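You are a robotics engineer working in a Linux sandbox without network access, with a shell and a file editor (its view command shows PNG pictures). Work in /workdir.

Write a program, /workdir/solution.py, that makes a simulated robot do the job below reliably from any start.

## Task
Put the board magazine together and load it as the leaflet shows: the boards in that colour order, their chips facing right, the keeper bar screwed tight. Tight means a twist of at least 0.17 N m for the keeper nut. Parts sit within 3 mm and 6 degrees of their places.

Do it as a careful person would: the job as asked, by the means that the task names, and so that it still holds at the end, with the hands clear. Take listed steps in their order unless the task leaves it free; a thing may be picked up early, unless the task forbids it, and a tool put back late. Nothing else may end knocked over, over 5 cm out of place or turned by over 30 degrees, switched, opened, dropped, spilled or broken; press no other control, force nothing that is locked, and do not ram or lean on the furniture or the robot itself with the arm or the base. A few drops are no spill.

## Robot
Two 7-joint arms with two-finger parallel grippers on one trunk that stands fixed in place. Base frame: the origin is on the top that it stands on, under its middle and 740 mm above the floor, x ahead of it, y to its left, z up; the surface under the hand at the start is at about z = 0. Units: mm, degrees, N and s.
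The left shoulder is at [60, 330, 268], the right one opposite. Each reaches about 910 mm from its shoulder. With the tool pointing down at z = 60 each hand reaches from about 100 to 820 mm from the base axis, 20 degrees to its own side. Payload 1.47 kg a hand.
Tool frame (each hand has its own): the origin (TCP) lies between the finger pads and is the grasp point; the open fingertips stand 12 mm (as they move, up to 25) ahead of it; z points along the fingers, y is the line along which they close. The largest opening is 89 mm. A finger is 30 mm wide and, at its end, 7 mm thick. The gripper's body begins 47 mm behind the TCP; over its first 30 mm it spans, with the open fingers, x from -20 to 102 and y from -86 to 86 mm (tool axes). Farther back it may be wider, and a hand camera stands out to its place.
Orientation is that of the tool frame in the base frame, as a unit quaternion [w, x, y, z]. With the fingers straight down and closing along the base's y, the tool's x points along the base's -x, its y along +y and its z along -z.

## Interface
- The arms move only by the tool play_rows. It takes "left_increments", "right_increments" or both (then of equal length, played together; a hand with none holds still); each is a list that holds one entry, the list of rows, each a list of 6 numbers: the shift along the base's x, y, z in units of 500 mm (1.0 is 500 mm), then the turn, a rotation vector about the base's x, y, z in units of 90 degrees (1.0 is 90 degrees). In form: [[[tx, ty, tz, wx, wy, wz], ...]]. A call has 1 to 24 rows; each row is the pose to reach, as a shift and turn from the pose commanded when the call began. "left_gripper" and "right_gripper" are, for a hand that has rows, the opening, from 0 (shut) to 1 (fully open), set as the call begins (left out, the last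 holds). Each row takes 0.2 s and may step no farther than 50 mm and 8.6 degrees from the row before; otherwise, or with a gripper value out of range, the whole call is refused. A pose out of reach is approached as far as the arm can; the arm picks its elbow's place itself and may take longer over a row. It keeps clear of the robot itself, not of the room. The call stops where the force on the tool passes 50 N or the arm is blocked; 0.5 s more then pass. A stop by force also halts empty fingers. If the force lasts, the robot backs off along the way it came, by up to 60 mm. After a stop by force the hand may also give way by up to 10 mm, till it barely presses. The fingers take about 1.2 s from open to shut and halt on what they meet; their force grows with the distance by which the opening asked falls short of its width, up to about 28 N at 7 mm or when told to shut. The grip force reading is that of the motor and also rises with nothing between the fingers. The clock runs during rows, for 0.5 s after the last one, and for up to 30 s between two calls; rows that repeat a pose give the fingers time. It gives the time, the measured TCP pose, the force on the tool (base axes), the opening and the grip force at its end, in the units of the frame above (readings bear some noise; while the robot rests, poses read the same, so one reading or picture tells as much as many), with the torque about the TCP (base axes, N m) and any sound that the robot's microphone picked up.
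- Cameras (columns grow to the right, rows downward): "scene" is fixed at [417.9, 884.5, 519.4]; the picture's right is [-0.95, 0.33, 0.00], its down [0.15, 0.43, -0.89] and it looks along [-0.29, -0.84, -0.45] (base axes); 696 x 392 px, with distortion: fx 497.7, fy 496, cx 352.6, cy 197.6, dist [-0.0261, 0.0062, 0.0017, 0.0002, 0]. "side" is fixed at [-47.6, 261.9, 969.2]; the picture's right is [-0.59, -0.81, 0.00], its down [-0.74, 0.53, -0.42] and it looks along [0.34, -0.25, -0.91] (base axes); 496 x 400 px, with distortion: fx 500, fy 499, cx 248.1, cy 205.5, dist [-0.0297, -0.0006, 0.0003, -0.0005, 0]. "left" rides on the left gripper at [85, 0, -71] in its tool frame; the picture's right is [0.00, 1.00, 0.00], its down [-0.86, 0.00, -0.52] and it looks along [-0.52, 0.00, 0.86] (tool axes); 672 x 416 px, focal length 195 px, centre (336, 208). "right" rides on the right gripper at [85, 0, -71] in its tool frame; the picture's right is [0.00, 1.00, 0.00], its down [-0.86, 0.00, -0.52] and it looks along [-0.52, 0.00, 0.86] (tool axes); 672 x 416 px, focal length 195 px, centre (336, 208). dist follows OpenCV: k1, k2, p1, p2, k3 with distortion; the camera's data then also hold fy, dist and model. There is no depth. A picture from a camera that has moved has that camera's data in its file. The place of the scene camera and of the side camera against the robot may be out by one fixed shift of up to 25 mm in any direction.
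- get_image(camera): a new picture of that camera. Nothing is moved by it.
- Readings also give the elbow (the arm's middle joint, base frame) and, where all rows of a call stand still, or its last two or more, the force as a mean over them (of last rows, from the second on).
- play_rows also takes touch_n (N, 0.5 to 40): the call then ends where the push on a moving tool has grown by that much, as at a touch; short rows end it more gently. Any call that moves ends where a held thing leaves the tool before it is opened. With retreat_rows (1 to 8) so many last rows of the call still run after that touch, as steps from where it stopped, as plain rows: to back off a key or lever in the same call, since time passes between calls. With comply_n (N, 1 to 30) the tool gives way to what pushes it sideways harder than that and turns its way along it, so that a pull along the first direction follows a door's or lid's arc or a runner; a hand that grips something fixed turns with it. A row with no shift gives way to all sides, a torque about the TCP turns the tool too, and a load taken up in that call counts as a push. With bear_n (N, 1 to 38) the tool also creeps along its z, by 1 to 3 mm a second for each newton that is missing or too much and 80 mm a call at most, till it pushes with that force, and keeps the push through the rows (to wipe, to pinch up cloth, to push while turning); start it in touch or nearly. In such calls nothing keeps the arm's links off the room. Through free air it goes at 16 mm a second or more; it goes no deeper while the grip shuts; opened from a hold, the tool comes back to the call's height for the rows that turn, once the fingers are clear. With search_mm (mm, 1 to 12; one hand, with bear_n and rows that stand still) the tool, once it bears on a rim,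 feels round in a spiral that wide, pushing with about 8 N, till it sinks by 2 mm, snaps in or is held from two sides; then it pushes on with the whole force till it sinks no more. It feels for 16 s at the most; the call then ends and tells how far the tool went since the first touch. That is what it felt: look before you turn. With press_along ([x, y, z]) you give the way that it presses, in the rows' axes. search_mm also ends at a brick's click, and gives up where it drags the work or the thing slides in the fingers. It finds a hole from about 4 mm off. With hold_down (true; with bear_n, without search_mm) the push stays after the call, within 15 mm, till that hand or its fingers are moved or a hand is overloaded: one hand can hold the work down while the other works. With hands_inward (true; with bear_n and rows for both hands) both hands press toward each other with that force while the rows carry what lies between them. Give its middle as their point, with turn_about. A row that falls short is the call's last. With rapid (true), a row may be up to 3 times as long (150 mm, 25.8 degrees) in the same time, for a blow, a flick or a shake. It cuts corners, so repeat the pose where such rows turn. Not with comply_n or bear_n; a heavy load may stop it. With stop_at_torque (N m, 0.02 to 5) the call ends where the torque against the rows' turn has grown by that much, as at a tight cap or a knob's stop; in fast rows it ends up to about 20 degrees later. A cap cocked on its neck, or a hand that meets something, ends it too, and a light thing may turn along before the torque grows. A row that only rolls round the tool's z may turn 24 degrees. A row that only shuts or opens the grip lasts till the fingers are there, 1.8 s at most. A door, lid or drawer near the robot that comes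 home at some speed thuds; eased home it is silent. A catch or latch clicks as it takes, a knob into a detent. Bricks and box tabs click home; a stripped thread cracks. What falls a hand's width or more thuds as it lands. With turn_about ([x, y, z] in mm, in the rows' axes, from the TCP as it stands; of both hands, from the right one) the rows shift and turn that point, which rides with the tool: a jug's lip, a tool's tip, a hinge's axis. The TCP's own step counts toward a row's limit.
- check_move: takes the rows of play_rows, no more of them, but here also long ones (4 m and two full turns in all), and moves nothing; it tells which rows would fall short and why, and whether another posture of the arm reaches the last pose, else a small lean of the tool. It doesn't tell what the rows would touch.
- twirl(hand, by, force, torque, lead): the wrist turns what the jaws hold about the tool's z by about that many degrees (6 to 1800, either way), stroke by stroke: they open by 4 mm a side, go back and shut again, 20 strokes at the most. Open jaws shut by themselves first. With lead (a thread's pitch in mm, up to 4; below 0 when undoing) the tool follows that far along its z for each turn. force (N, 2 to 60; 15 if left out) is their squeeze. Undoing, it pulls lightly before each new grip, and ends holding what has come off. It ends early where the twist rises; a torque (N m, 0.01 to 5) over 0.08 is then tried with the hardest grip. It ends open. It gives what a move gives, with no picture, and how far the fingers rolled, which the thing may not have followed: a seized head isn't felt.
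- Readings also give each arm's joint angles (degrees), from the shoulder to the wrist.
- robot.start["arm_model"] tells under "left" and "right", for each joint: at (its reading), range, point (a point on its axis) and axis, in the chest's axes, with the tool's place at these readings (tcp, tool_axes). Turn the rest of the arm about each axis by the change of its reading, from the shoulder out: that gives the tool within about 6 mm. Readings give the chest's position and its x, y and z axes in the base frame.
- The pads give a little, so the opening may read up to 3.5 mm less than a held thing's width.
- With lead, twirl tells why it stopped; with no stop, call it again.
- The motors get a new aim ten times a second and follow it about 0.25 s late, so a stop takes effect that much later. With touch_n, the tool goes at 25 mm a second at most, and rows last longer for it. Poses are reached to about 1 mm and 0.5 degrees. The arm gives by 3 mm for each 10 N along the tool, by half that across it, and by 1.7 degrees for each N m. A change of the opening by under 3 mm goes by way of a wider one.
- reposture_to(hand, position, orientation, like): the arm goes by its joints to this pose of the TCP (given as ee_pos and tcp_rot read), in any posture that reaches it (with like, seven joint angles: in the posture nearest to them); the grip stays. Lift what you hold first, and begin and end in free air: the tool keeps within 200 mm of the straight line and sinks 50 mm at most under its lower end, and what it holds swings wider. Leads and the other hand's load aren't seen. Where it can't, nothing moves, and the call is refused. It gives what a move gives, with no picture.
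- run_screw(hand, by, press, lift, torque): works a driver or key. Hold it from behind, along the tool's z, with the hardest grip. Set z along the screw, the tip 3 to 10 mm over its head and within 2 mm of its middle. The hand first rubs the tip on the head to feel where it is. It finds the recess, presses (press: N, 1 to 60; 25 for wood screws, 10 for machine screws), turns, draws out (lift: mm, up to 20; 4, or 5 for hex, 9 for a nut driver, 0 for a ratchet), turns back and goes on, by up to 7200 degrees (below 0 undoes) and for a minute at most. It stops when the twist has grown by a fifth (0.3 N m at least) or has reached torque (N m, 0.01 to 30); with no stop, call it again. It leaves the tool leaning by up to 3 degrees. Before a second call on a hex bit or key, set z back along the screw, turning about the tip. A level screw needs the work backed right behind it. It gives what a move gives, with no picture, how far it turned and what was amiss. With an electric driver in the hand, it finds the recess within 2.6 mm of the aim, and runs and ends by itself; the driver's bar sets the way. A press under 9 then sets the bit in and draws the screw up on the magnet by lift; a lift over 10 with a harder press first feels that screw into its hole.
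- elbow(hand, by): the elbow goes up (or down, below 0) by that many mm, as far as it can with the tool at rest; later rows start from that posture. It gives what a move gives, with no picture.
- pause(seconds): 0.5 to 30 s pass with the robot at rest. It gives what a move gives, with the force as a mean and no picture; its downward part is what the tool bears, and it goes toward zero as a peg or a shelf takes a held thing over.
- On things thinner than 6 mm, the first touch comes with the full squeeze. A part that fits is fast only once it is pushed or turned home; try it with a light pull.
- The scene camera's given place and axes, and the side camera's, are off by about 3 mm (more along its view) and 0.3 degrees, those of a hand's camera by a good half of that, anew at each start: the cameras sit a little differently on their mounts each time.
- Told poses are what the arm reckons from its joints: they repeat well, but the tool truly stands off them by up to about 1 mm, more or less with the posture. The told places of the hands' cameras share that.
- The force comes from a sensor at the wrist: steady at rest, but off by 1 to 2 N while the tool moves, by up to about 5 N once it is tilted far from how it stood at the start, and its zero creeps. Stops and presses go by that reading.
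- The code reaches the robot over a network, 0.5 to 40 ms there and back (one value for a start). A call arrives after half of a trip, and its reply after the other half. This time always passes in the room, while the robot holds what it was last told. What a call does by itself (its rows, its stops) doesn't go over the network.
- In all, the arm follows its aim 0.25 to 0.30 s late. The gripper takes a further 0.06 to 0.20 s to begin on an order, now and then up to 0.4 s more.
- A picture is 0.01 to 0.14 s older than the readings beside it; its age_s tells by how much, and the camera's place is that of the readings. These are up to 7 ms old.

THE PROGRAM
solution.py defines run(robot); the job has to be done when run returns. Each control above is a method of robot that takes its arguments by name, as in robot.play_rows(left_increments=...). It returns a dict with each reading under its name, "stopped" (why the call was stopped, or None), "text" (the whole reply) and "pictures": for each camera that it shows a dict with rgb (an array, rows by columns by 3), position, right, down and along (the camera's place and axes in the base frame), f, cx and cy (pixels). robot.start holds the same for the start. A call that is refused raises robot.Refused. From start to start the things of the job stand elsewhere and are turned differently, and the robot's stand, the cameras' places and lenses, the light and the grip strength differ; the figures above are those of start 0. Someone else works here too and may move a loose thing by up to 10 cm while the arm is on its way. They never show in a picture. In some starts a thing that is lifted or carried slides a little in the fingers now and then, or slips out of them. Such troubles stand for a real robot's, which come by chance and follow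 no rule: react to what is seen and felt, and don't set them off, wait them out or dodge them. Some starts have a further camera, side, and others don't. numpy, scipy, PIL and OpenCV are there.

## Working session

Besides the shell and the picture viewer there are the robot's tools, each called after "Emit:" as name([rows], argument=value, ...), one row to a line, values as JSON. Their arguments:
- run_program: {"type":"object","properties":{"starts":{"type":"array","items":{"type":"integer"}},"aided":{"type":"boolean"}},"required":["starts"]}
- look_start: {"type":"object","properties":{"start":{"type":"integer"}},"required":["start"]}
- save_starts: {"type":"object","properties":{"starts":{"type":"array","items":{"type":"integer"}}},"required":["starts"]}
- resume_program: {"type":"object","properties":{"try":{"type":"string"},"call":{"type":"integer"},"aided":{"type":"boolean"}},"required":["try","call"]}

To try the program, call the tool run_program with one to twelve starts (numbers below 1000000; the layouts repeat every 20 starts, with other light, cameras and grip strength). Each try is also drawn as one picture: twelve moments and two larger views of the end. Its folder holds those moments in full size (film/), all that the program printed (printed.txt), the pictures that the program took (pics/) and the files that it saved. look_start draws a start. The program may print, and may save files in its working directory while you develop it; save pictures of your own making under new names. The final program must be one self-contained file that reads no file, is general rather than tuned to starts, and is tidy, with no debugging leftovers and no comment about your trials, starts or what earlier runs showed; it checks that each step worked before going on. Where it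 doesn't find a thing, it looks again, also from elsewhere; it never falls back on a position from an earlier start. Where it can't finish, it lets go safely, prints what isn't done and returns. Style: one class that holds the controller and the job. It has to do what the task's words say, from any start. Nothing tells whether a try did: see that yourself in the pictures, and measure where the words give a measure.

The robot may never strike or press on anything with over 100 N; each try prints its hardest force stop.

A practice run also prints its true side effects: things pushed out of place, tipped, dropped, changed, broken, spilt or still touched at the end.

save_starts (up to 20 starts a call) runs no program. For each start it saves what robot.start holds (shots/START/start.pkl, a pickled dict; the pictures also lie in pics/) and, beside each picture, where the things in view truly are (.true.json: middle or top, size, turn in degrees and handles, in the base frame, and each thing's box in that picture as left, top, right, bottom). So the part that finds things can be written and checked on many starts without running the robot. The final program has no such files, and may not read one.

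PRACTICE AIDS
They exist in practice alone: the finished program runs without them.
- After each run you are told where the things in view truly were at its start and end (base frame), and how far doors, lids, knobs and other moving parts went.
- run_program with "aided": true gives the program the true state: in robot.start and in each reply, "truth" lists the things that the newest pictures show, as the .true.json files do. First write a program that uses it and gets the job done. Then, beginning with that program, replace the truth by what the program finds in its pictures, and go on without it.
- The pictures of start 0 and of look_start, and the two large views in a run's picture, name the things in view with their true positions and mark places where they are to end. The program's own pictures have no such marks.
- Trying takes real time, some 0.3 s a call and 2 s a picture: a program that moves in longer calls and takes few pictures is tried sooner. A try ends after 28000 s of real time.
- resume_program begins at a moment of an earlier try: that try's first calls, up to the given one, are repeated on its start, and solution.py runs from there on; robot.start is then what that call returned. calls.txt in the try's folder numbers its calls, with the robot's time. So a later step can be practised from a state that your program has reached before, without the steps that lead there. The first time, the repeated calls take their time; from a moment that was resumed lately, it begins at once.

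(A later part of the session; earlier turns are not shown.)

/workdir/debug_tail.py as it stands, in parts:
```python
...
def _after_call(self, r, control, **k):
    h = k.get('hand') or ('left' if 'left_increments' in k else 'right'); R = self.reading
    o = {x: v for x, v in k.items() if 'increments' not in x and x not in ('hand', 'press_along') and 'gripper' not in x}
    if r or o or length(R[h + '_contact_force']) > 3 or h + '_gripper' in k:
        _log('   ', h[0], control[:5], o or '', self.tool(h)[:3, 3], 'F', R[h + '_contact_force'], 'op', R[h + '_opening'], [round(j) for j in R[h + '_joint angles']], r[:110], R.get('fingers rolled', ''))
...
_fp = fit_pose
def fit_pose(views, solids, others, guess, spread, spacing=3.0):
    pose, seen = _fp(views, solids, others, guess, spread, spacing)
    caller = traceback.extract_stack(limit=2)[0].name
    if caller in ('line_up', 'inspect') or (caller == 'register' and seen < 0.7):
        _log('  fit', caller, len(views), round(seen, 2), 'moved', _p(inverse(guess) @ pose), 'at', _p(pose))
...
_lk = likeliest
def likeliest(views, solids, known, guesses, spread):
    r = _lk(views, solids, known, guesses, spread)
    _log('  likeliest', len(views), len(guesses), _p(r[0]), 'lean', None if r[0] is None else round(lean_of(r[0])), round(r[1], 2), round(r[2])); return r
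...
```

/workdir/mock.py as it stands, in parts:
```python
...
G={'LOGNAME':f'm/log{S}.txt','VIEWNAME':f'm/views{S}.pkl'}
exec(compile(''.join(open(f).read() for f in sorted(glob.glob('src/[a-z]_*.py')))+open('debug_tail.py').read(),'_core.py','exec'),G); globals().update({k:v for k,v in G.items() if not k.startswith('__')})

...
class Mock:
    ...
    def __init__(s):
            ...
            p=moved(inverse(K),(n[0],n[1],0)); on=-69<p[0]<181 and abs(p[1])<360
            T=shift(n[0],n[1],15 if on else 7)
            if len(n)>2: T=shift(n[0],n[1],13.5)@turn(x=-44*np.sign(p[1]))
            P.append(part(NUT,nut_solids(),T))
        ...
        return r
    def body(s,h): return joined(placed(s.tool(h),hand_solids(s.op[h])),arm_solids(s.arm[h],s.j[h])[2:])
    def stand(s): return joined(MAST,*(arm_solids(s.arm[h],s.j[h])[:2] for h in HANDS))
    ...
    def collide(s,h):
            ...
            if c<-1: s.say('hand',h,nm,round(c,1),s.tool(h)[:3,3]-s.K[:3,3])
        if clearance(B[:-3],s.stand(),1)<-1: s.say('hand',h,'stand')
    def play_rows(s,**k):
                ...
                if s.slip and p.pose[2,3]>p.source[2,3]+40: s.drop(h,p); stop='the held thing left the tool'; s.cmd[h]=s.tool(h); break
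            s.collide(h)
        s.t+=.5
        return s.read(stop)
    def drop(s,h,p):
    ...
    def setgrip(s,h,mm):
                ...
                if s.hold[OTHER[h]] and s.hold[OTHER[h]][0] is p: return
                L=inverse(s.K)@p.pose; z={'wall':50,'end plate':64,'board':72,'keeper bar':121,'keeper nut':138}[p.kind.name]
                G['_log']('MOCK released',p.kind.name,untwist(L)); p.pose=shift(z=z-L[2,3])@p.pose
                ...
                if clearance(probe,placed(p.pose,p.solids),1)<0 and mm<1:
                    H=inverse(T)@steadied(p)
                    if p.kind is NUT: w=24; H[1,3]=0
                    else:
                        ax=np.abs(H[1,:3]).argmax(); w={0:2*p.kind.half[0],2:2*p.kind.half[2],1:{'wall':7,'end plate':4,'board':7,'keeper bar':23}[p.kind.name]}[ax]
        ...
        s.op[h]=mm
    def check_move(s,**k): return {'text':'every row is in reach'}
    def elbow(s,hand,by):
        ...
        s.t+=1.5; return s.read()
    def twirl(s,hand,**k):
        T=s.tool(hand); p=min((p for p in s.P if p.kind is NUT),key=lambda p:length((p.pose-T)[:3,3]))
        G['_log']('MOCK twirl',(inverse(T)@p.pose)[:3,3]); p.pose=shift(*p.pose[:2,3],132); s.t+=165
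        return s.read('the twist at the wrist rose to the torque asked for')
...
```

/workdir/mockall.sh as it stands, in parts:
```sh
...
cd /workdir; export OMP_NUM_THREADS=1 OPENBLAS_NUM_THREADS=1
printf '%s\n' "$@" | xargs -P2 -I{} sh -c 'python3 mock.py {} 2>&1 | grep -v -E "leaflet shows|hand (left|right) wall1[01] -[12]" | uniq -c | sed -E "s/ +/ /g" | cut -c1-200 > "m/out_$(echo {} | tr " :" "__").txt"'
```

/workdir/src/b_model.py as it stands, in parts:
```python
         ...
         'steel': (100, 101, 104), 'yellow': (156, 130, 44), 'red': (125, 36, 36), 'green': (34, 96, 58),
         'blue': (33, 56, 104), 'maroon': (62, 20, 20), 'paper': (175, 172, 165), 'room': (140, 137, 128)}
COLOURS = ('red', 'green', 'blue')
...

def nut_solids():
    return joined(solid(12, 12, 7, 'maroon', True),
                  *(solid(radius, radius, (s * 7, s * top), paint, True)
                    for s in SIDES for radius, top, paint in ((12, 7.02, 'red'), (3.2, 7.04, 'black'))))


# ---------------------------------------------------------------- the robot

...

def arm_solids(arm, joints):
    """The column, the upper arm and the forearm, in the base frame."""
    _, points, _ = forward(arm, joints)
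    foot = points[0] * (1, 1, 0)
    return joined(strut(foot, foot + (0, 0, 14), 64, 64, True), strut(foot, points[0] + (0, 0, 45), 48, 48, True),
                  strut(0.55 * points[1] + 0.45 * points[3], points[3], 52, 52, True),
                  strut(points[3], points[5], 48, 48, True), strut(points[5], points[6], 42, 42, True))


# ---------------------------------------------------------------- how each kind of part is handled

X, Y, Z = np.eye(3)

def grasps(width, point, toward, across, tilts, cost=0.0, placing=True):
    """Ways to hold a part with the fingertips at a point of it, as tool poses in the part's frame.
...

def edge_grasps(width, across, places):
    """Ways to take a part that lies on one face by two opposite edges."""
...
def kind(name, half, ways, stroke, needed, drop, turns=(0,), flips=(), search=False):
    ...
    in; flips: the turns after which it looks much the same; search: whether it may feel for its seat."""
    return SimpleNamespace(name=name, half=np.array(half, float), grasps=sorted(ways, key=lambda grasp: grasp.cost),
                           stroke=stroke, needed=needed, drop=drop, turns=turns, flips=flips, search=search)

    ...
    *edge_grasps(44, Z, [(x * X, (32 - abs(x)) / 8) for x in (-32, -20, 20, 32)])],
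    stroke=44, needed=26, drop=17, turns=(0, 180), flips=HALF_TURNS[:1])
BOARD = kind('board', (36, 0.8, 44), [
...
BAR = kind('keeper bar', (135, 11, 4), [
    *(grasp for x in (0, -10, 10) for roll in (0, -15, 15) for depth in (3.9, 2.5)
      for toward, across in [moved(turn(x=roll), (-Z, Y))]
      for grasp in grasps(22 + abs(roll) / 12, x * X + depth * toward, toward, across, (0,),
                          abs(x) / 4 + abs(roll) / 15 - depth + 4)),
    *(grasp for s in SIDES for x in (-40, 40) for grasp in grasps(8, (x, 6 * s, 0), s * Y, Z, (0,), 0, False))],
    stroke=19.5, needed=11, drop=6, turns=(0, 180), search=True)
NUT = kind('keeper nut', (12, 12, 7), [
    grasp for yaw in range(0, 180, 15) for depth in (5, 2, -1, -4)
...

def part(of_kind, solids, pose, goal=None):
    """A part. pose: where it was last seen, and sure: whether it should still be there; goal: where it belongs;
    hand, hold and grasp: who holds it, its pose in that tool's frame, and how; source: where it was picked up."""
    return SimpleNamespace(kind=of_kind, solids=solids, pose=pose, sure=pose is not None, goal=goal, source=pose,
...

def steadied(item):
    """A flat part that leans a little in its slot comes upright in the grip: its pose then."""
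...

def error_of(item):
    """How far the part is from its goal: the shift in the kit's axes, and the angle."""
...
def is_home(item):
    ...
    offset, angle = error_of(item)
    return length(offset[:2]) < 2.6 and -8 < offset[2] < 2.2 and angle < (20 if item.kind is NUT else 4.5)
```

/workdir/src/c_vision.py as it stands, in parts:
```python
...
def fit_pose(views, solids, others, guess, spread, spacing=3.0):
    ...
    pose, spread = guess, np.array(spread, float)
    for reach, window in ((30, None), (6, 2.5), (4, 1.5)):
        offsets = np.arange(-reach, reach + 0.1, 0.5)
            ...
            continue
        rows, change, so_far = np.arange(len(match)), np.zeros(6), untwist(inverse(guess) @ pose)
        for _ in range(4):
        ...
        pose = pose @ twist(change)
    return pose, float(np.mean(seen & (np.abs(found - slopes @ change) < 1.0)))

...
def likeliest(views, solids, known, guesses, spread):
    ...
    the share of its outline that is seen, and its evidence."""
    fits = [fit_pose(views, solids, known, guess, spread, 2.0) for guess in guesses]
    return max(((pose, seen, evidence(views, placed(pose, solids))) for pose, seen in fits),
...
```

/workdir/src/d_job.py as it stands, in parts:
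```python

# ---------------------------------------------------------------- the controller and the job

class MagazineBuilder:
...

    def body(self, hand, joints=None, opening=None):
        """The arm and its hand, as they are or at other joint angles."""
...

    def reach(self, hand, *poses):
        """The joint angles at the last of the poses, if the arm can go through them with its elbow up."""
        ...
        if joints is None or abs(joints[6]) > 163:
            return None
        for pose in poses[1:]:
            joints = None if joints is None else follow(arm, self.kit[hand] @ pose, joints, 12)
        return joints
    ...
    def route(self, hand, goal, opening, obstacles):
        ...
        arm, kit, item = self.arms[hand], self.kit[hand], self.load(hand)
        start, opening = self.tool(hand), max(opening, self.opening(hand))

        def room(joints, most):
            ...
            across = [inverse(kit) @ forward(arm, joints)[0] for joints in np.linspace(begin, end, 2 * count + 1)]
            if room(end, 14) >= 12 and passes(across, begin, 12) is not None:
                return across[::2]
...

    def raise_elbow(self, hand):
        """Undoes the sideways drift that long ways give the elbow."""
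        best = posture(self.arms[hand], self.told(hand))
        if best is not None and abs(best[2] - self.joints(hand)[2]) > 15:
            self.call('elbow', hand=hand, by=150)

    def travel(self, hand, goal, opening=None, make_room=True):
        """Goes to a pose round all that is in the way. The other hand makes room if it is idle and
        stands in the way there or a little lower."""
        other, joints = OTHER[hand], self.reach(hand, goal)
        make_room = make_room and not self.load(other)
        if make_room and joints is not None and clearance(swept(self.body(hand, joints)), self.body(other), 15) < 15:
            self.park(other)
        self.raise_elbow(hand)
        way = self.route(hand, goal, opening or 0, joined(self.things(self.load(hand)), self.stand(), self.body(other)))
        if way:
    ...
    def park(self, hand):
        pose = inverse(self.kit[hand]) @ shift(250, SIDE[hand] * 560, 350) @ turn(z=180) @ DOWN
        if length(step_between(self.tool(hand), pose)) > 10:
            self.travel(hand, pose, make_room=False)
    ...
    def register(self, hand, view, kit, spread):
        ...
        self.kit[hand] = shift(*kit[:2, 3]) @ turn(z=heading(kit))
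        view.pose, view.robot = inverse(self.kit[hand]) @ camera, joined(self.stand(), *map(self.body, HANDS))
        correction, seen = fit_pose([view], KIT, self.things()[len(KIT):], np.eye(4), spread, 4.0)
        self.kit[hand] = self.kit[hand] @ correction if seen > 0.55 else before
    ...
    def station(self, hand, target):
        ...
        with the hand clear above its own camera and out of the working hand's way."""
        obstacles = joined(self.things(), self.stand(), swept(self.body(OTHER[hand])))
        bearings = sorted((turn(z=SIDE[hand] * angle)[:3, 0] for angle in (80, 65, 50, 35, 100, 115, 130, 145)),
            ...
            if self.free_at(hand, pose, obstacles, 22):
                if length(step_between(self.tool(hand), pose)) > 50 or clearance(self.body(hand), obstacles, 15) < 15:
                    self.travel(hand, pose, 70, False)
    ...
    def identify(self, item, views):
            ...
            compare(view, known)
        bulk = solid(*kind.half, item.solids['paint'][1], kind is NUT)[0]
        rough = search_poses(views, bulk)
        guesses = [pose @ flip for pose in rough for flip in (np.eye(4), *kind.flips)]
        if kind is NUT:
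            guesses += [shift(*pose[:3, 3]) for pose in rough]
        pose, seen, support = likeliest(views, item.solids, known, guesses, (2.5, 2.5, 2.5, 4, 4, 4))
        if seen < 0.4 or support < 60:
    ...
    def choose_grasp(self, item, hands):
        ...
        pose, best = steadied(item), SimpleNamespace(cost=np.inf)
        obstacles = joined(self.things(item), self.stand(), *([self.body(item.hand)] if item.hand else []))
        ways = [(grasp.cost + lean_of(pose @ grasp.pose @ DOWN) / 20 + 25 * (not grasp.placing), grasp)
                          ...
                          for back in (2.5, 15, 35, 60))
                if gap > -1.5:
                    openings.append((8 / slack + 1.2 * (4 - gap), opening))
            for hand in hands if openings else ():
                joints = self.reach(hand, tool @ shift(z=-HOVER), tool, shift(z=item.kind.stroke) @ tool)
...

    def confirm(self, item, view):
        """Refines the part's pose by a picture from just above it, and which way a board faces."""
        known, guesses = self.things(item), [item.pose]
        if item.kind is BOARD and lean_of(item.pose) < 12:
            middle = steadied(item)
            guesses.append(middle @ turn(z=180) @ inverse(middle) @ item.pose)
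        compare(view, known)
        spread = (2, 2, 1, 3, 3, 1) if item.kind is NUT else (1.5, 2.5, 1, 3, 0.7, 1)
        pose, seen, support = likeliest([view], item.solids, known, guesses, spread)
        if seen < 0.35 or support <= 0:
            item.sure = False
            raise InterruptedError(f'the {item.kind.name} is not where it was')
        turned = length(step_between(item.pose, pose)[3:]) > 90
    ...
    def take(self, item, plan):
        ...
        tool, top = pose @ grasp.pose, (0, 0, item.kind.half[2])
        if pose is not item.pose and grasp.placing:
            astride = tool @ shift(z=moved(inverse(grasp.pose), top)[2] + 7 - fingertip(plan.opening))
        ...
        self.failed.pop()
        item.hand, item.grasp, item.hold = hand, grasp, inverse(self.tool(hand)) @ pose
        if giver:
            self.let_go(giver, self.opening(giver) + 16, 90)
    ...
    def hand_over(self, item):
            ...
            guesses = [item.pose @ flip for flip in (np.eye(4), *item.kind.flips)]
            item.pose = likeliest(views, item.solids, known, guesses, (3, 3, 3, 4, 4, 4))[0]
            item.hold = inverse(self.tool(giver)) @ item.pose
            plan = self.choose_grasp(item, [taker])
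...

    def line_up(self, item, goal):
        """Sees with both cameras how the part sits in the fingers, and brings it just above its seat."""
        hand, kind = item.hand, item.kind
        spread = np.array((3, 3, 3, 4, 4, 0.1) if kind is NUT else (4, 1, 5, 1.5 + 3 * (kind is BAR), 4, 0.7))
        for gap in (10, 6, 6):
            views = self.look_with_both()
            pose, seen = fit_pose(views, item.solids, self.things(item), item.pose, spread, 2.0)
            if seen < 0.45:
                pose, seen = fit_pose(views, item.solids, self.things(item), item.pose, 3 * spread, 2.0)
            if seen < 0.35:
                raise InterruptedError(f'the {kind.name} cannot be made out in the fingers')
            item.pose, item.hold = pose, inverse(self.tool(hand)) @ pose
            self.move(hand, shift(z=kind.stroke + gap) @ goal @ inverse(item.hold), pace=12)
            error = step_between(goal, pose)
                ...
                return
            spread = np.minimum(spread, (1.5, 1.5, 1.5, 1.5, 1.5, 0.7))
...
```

View /workdir/v/a.png

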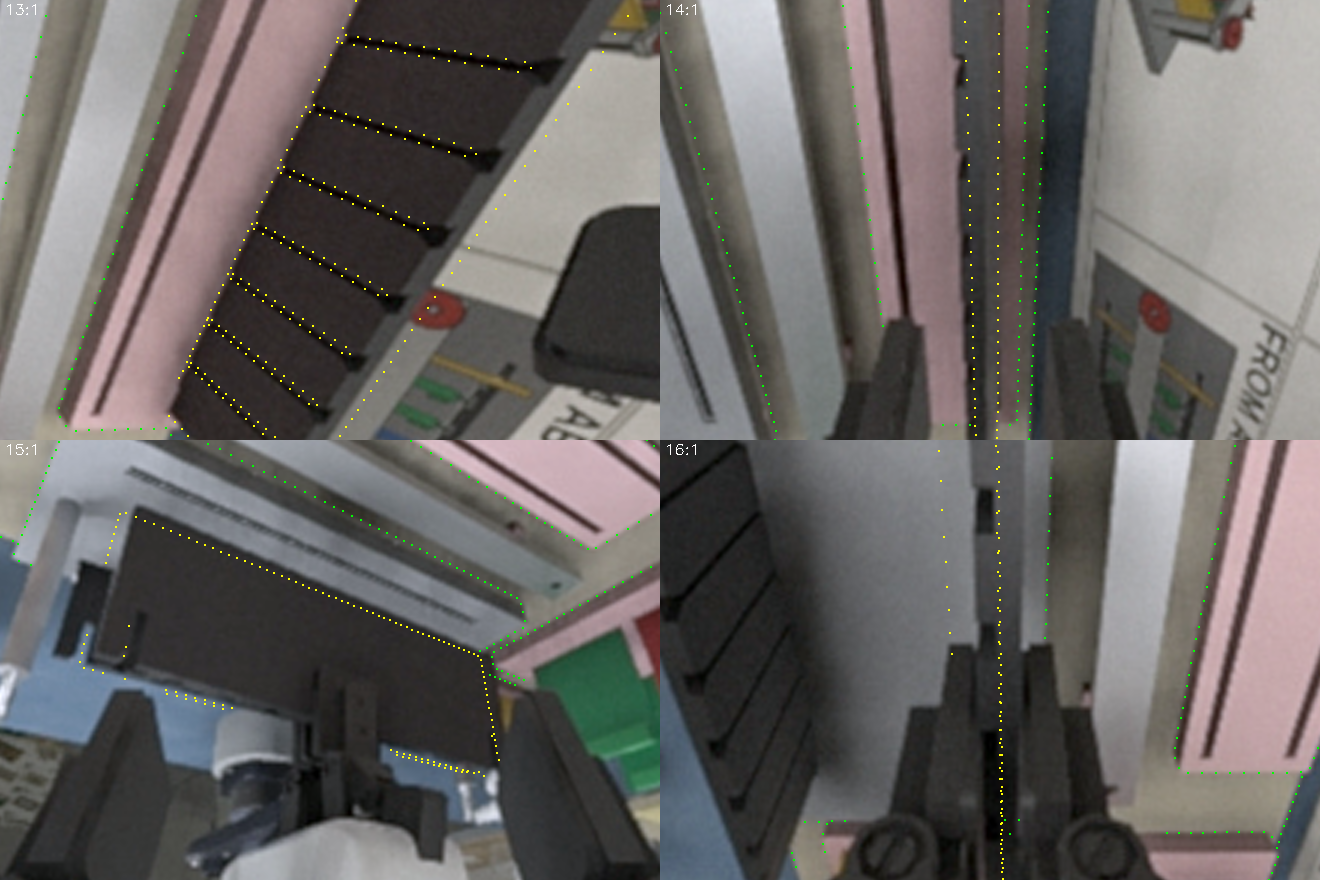

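```bash
cd /workdir
cat > ed.py <<'E'
class Ed:
    def __init__(s,p): s.p='/workdir/'+p; s.s=open(s.p).read()
    def rep(s,a,b):
        assert s.s.count(a)==1,(s.s.count(a),a); s.s=s.s.replace(a,b); return s
    def span(s,a,b,new):
        i=s.s.index(a); j=s.s.index(b,i+1); s.s=s.s[:i]+new+s.s[j:]; return s
    def save(s): open(s.p,'w').write(s.s)
E
python3 - <<'E'
from ed import Ed
e=Ed('src/b_model.py')
e.rep(", 'maroon': (62, 20, 20)","")
e.span("def nut_solids","# ------",'''def nut_solids():
    """A thumb nut: a disc round the origin, with its hub below."""
    return joined(solid(12, 12, 4, 'red', True), solid(6, 6, (-10, -4), 'red', True),
                  solid(3, 3, (-10.05, 4.05), 'black', True))


''')
e.span("def arm_solids","# ------",'''def arm_solids(arm, joints):
    """The column in two pieces, the shoulder, which bulges inward, and the links of the arm, in the base frame."""
    _, points, axes = forward(arm, joints)
    foot = points[0] * (1, 1, 0)
    return joined(strut(foot, foot + (0, 0, 14), 64, 64, True), strut(foot, points[0] + (0, 0, 45), 48, 48, True),
                  strut(points[1], points[1] - 135 * np.sign(foot[1]) * axes[1], 55, 55, True),
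                  strut(0.55 * points[1] + 0.45 * points[3], points[3], 52, 52, True),
                  strut(points[3], points[5], 48, 48, True), strut(points[5], points[6], 42, 42, True))


''')
e.span("def grasps(","def edge_grasps",'''def grasps(width, point, toward, across, tilts, cost=0.0, placing=True, aside=0.0):
    """Ways to hold a part with the fingertips at a point of it, or aside of that, as tool poses in the part's
    frame. A grasp that is not for placing only serves to pick the part up and get a better hold of it."""
    return [SimpleNamespace(width=width, cost=cost + abs(tilt) / 15, placing=placing,
                            pose=frame(point, np.cross(way, toward), way, toward) @ turn(y=tilt)
                            @ shift(aside * np.sign(tilt), 0, -fingertip(width)))
            for way in (across, -across) for tilt in {*tilts, *(-tilt for tilt in tilts)}]


''')
e.rep("""    return SimpleNamespace(name=name, half=np.array(half, float), grasps=sorted(ways, key=lambda grasp: grasp.cost),
                           stroke=stroke""","""    return SimpleNamespace(name=name, half=np.array(half, float), thin=half[1] <= 2, grasps=ways,
                           stroke=stroke""")
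e.rep("turns=(0, 180), flips=HALF_TURNS[:1])","turns=(0, 180), flips=HALF_TURNS[:1], search=True)")
e.rep("for depth in (3.9, 2.5)","for depth in (4.5, 3.5)").rep("abs(roll) / 15 - depth + 4))","abs(roll) / 15 - depth + 4.5))")
e.span("NUT = kind(","\n\ndef part(",'''NUT = kind('keeper nut', (12, 12, 4), [
    grasp for yaw in range(0, 180, 15) for depth in (7, 4, 1.5) for aside in (0, 8, -8)
    for grasp in grasps(24, -depth * Z, -Z, moved(turn(z=yaw), Y), (15, 30, 45, 60) if aside else (0, 15, 30, 45),
                        (7 - depth) / 4 + abs(aside) / 12, aside=aside)],
    stroke=5.7, needed=3.5, drop=0, turns=range(0, 360, 30), flips=HALF_TURNS[:1], search=True)
NUT_STARTED, NUT_HOME, NUT_TWIST = 141.0, 135.0, 0.25
''')
e.span("def steadied","def error_of",'''def foot_of(item):
    """The middle of the lower edge of a thin part that stands in a slot, with upright axes; else None."""
    if not item.kind.thin or item.hand or lean_of(item.pose) > 11:
        return None
    return shift(*moved(item.pose, -item.kind.half[2] * Z)) @ turn(z=heading(item.pose))


def steadied(item):
    """The pose in which to grip a part: upright if it leans in a slot, level if it is thick and seems to tilt."""
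    foot = foot_of(item)
    if foot is not None:
        return foot @ shift(z=item.kind.half[2])
    if not item.kind.thin and not item.hand and lean_of(item.pose) < 13:
        return shift(*item.pose[:3, 3]) @ turn(z=heading(item.pose))
    return item.pose


''')
e.rep("length(offset[:2]) < 2.6 and","length(offset[:2]) < 3.3 and")
e.save()

e=Ed('src/c_vision.py')
e.span("def fit_pose(","    for reach, window",'''def fit_pose(views, solids, others, guess, spread, pivot=None, spacing=2.0):
    """Moves solids from a guessed pose till their outline lies on the edges in the views. The spread tells how far
    the guess may be out (mm and degrees), in its own frame or the pivot's. Also gives the share of the outline seen."""
    pose = pivot = guess if pivot is None else pivot
    solids, spread = placed(inverse(pivot) @ guess, solids), np.array(spread, float)
''')
e.rep("untwist(inverse(guess) @ pose)","untwist(inverse(pivot) @ pose)")
e.rep("    return pose, float(np.mean(seen","    return pose @ inverse(pivot) @ guess, float(np.mean(seen")
e.rep("def likeliest(views, solids, known, guesses, spread):","def likeliest(views, solids, known, guesses, spread, pivot=None):")
e.rep("guess, spread, 2.0) for guess","guess, spread, pivot) for guess")
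e.save()

e=Ed('src/d_job.py')
e.span("    def body(","    def reach(",'''    def body(self, hand, joints, opening=0):
        """The arm's links and its hand at some joint angles, the fingers at least as wide open as now."""
        arm, gripper = self.arms[hand], hand_solids(max(opening, self.opening(hand)))
        return placed(inverse(self.kit[hand]), joined(arm_solids(arm, joints)[3:], placed(forward(arm, joints)[0], gripper)))

    def whole(self, hand):
        """The arm as it is now, from the shoulder to the fingers."""
        links = arm_solids(self.arms[hand], self.joints(hand))[2:]
        return placed(inverse(self.kit[hand]), joined(links, placed(self.told(hand), hand_solids(self.opening(hand)))))

''')
e.rep("        start, opening = self.tool(hand), max(opening, self.opening(hand))\n","        start = self.tool(hand)\n")
e.span("            if room(end, 14) >= 12 and","        return None\n\n    def raise_elbow",'''            arrival = passes(across, begin, 12) if room(end, 14) >= 12 else None
            if arrival is not None and passes(down[::-1], arrival, 1) is not None:
                return across[::2]
''')
e.span("    def raise_elbow(","    def travel(",'''    def raise_elbow(self, hand):
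        """Undoes the sideways drift that long ways give the elbow, if there is room for that."""
        now, best = self.joints(hand), posture(self.arms[hand], self.told(hand))
        if best is None or not 18 < np.abs(best - now).max() < 120:
            return
        obstacles = joined(self.things(self.load(hand)), self.stand(), self.whole(OTHER[hand]))
        gap = 20 + 80 * bool(self.load(hand))
        if all(clearance(self.body(hand, joints), obstacles, gap) >= gap for joints in np.linspace(now, best, 7)):
            self.call('reposture_to', hand=hand, position=list(self.reading[hand + '_ee_pos']),
                      orientation=list(self.reading[hand + '_tcp_rot']), like=best.tolist())

''')
e.rep("self.body(other), 15) < 15","self.whole(other), 15) < 15").rep("self.stand(), self.body(other)))","self.stand(), self.whole(other)))")
e.rep("""        pose = inverse(self.kit[hand]) @ shift(250, SIDE[hand] * 560, 350) @ turn(z=180) @ DOWN
""","""        \"\"\"High up, where the other arm can pass below, and with the shoulder turned out of its way.\"\"\"
        pose = inverse(self.kit[hand]) @ shift(330, SIDE[hand] * 290, 640) @ turn(z=180) @ DOWN
""")
e.s=e.s.replace("*map(self.body, HANDS)","*map(self.whole, HANDS)")
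e.rep("np.eye(4), spread, 4.0)","np.eye(4), spread, spacing=4.0)")
e.rep("swept(self.body(OTHER[hand]))","swept(self.whole(OTHER[hand]))").rep("clearance(self.body(hand), obstacles, 15)","clearance(self.body(hand, self.joints(hand)), obstacles, 15)")
e.rep("[self.body(item.hand)] if","[self.whole(item.hand)] if")
e.rep("item.solids['paint'][1], kind is NUT)","item.solids['paint'][0], kind is NUT)")
e.rep("""        if kind is NUT:
            guesses += [shift(*pose[:3, 3]) for pose in rough]
""","")
e.rep("""                if gap > -1.5:
                    openings.append((8 / slack + 1.2 * (4 - gap), opening))
""","""                if gap > -1.5:
                    openings.append((8 / slack + (4 - gap) ** 2 / 2.5, opening))
""")
e.span("    def confirm(","        if seen < 0.35 or support",'''    def confirm(self, item, view):
        """Refines the part's pose by a picture from just above it, and which way a board faces."""
        known, guesses, pivot = self.things(item), [item.pose], foot_of(item)
        if pivot is None:
            pivot, spread = shift(*item.pose[:3, 3]), (2, 2, 0.6, 0.4, 0.4, 1.5)
        else:
            spread = (1, 0.5, 0.5, 4, 0.3, 0.4)
            if item.kind is BOARD:
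                guesses.append(item.pose @ turn(z=180))
        compare(view, known)
        pose, seen, support = likeliest([view], item.solids, known, guesses, spread, pivot)
''')
e.rep("if pose is not item.pose and grasp.placing:","if foot_of(item) is not None and grasp.placing:")
e.rep("""        item.hand, item.grasp, item.hold = hand, grasp, inverse(self.tool(hand)) @ pose
""","""        off = untwist(inverse(self.tool(hand)) @ tool) * (1, 0, 1, 0, 1, 0)
        item.hand, item.grasp, item.hold = hand, grasp, twist(off) @ inverse(grasp.pose)
""")
e.rep("""            item.pose = likeliest(views, item.solids, known, guesses, (3, 3, 3, 4, 4, 4))[0]
""","""            item.pose = likeliest(views, item.solids, known, guesses, (3, 1, 3, 2, 4, 2), self.tool(giver))[0]
""")
e.span("    def line_up(","    def inspect(",'''    def line_up(self, item, goal):
        """Sees with both cameras how the part sits in the fingers, and brings it just above its seat.
        The pads leave it free only to slide and turn between them."""
        hand, kind = item.hand, item.kind
        for gap in (10, 6, 6):
            views, pads = self.look_with_both(), self.tool(hand) @ shift(z=15)
            near, far = (fit_pose(views, item.solids, self.things(item), item.pose,
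                                  (free, 0.7, free, 0.12 if kind.thin else 1, free, 0.12), pads) for free in (1.5, 6))
            pose, seen = far if far[1] > near[1] + 0.08 else near
            if seen < 0.35:
                raise InterruptedError(f'the {kind.name} cannot be made out in the fingers')
            item.pose, item.hold = pose, inverse(self.tool(hand)) @ pose
            self.move(hand, shift(z=kind.stroke + gap) @ goal @ inverse(item.hold), pace=12)
            error = step_between(goal, pose)
            if gap < 10 and length(error[:2]) < 1.2 and length(error[3:]) < (4 if kind is NUT else 1):
                return

    def lower(self, item, seat):
        """Lets the part down into its seat, and tells whether it went in. A thin part that catches is first
        shifted the way the rim pushes it; after that the hand feels for the seat in a spiral."""
        hand, kind = item.hand, item.kind
        remedies = ['shift'] * 2 * kind.thin + ['feel'] * 2 * kind.search
        bottom, over = seat.drop or -2, seat.goal @ inverse(item.hold)

        def height():
            return item.pose[2, 3] - seat.goal[2, 3]

        for _ in range(8):
            if not self.move(hand, shift(z=bottom) @ over, pace=2, touch_n=5):
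                return kind is not NUT
            caught = height()
            if caught > seat.drop + 1.5:
                self.bear(hand, 8, 4)
            if height() < seat.drop + 1.5:
                return True
            if caught - height() > 1.5:
                continue
            if height() < kind.stroke - kind.needed or not remedies:
                break
            if remedies.pop(0) == 'shift':
                across = (self.kit[hand] @ seat.goal)[:3, 1] @ self.reading[hand + '_contact_force']
                over = shift(*np.sign(across) * 0.8 * seat.goal[:3, 1]) @ over
                self.move(hand, shift(z=height() + 4) @ over)
            else:
                self.bear(hand, 10, 2, search_mm=3)
                over = shift(z=-height()) @ self.tool(hand)
        return height() < kind.stroke - kind.needed

''')
e.rep("item.pose, (1, 1, 5, 1.5, 2, 0.7), 2.0)","item.pose, (1, 0.7, 5, 1.2, 2, 0.5))")
e.rep("""        self.station(OTHER[hand], shift(z=kind.stroke) @ seat.goal)
""","""        face = heading(self.tool(hand)) + 90 * (kind is NUT)
        self.station(OTHER[hand], shift(*seat.goal[:3, 3] + kind.stroke * Z) @ turn(z=face))
""")
e.rep("""@ turn(z=180) @ DOWN @ shift(z=5 - fingertip(24))""","""@ turn(z=180) @ DOWN @ shift(z=4.5 - fingertip(24))""")
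e.save()

e=Ed('debug_tail.py')
e.span("def fit_pose(","    caller","""def fit_pose(views, solids, others, guess, spread, pivot=None, spacing=2.0):
    pose, seen = _fp(views, solids, others, guess, spread, pivot, spacing)
""")
e.rep("caller in ('line_up', 'inspect') or","caller in ('<genexpr>', 'line_up', 'inspect') or")
e.rep("""def likeliest(views, solids, known, guesses, spread):
    r = _lk(views, solids, known, guesses, spread)""","""def likeliest(views, solids, known, guesses, spread, pivot=None):
    r = _lk(views, solids, known, guesses, spread, pivot)""")
e.rep("if x not in" if False else "('hand', 'press_along')","('hand', 'press_along', 'position', 'orientation', 'like')")
e.rep("if r or o or length","if r or o or control[0] == 'r' or length")
e.save()

e=Ed('mock.py')
e.rep("T=shift(n[0],n[1],15 if on else 7)","T=shift(n[0],n[1],18 if on else 10)").rep("T=shift(n[0],n[1],13.5)@turn(x=-44*np.sign(p[1]))","T=shift(n[0],n[1],11.4)@turn(z=rng.uniform(0,360))@turn(x=45)")
e.rep("'keeper nut':138","'keeper nut':141").rep("shift(*p.pose[:2,3],132)","shift(*p.pose[:2,3],135)")
e.rep("arm_solids(s.arm[h],s.j[h])[2:])","arm_solids(s.arm[h],s.j[h])[2:][::-1])").rep("clearance(B[:-3],s.stand(),1)","clearance(B[:-1],s.stand(),1)")
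e.span("    def check_move","    def twirl","""    def reposture_to(s,hand,position,orientation,like):
        s.j[hand]=follow(s.arm[hand],s.tool(hand),like,limit=0); s.cmd[hand]=s.tool(hand); s.t+=2.5; return s.read()
""")
e.rep("""            s.collide(h)
""","""            s.collide(h)
            if 'touch_n' in k and s.hold[h] and p.kind is NUT and p.pose[2,3]<141.3 and abs(abs((inverse(s.K)@p.pose)[1,3])-STUD_Y)<2 and p.pose[2,3]>130: stop='touch'; s.cmd[h]=s.tool(h); break
""")
e.rep("                    H=inverse(T)@steadied(p)\n","                    H=inverse(T)@steadied(p)\n                    if p.kind.thin and abs(H[1,1])>.9: H[1,3]=(1.5*H[1,1] if p.kind is WALL else 0)\n")
e.save()
E
sed -i 's/(left|right) wall1\[01\] -\[12\]/(left|right) wall1[01] -[123]/' mockall.sh; rm m/out_*; time ./mockall.sh 0 1 3 4; tail m/out_*
```

```text
==> m/out_0.txt <==
 1 stopped, as the left hand has no free way. Not done: taking stock, the walls, the end plates, the boards, the keeper bar, the keeper nuts
 1 the left hand has no free way
 1 the right hand has no free way
 1 0 sim 22 real 3 pictures 3

==> m/out_1.txt <==
 1 stopped, as the left hand has no free way. Not done: taking stock, the walls, the end plates, the boards, the keeper bar, the keeper nuts
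 1 the left hand has no free way
 1 the right hand has no free way
 1 1 sim 22 real 3 pictures 3

==> m/out_3.txt <==
 1 stopped, as the right hand has no free way. Not done: taking stock, the walls, the end plates, the boards, the keeper bar, the keeper nuts
 1 the right hand has no free way
 1 3 sim 46 real 4 pictures 6

==> m/out_4.txt <==
 1 stopped, as the left hand has no free way. Not done: taking stock, the walls, the end plates, the boards, the keeper bar, the keeper nuts
 1 the left hand has no free way
 1 the right hand has no free way
 1 4 sim 19 real 3 pictures 3
real	0m8.015s
user	0m13.622s
sys	0m0.513s
```

```bash
cd /workdir; ls; wc -l src/*; grep noroute m/log0.txt | head
```

```text
_core.py
base.py
build.sh
cal0.pkl
cam.py
dbg1.py
dbg2.py
debug_tail.py
dev.py
ed.py
edgefit.py
job.py
kin.py
lg.sh
log.txt
m
m2.py
meas.py
mock.py
mockall.sh
mont.py
pics
rect.py
runs
shots
show.py
solution.py
src
start0
t1.py
t10.py
t2.py
t3.py
t4.py
t5.py
t6.py
t7.py
t8.py
t9.py
tints.pkl
truth.py
v
v1.py
  176 src/a_geom.py
  257 src/b_model.py
  328 src/c_vision.py
  686 src/d_job.py
 1447 total
   20.0     3   noroute: goal out of reach left [ 96.3 170.2 640.9 179.8  -0.    0.1]
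   20.0     3   noroute: goal out of reach left [ 96.3 170.2 640.9 179.8  -0.    0.1]
   22.5     3   noroute: goal out of reach right [  97.7 -409.7  639.5 -179.8   -0.     0.4]
```

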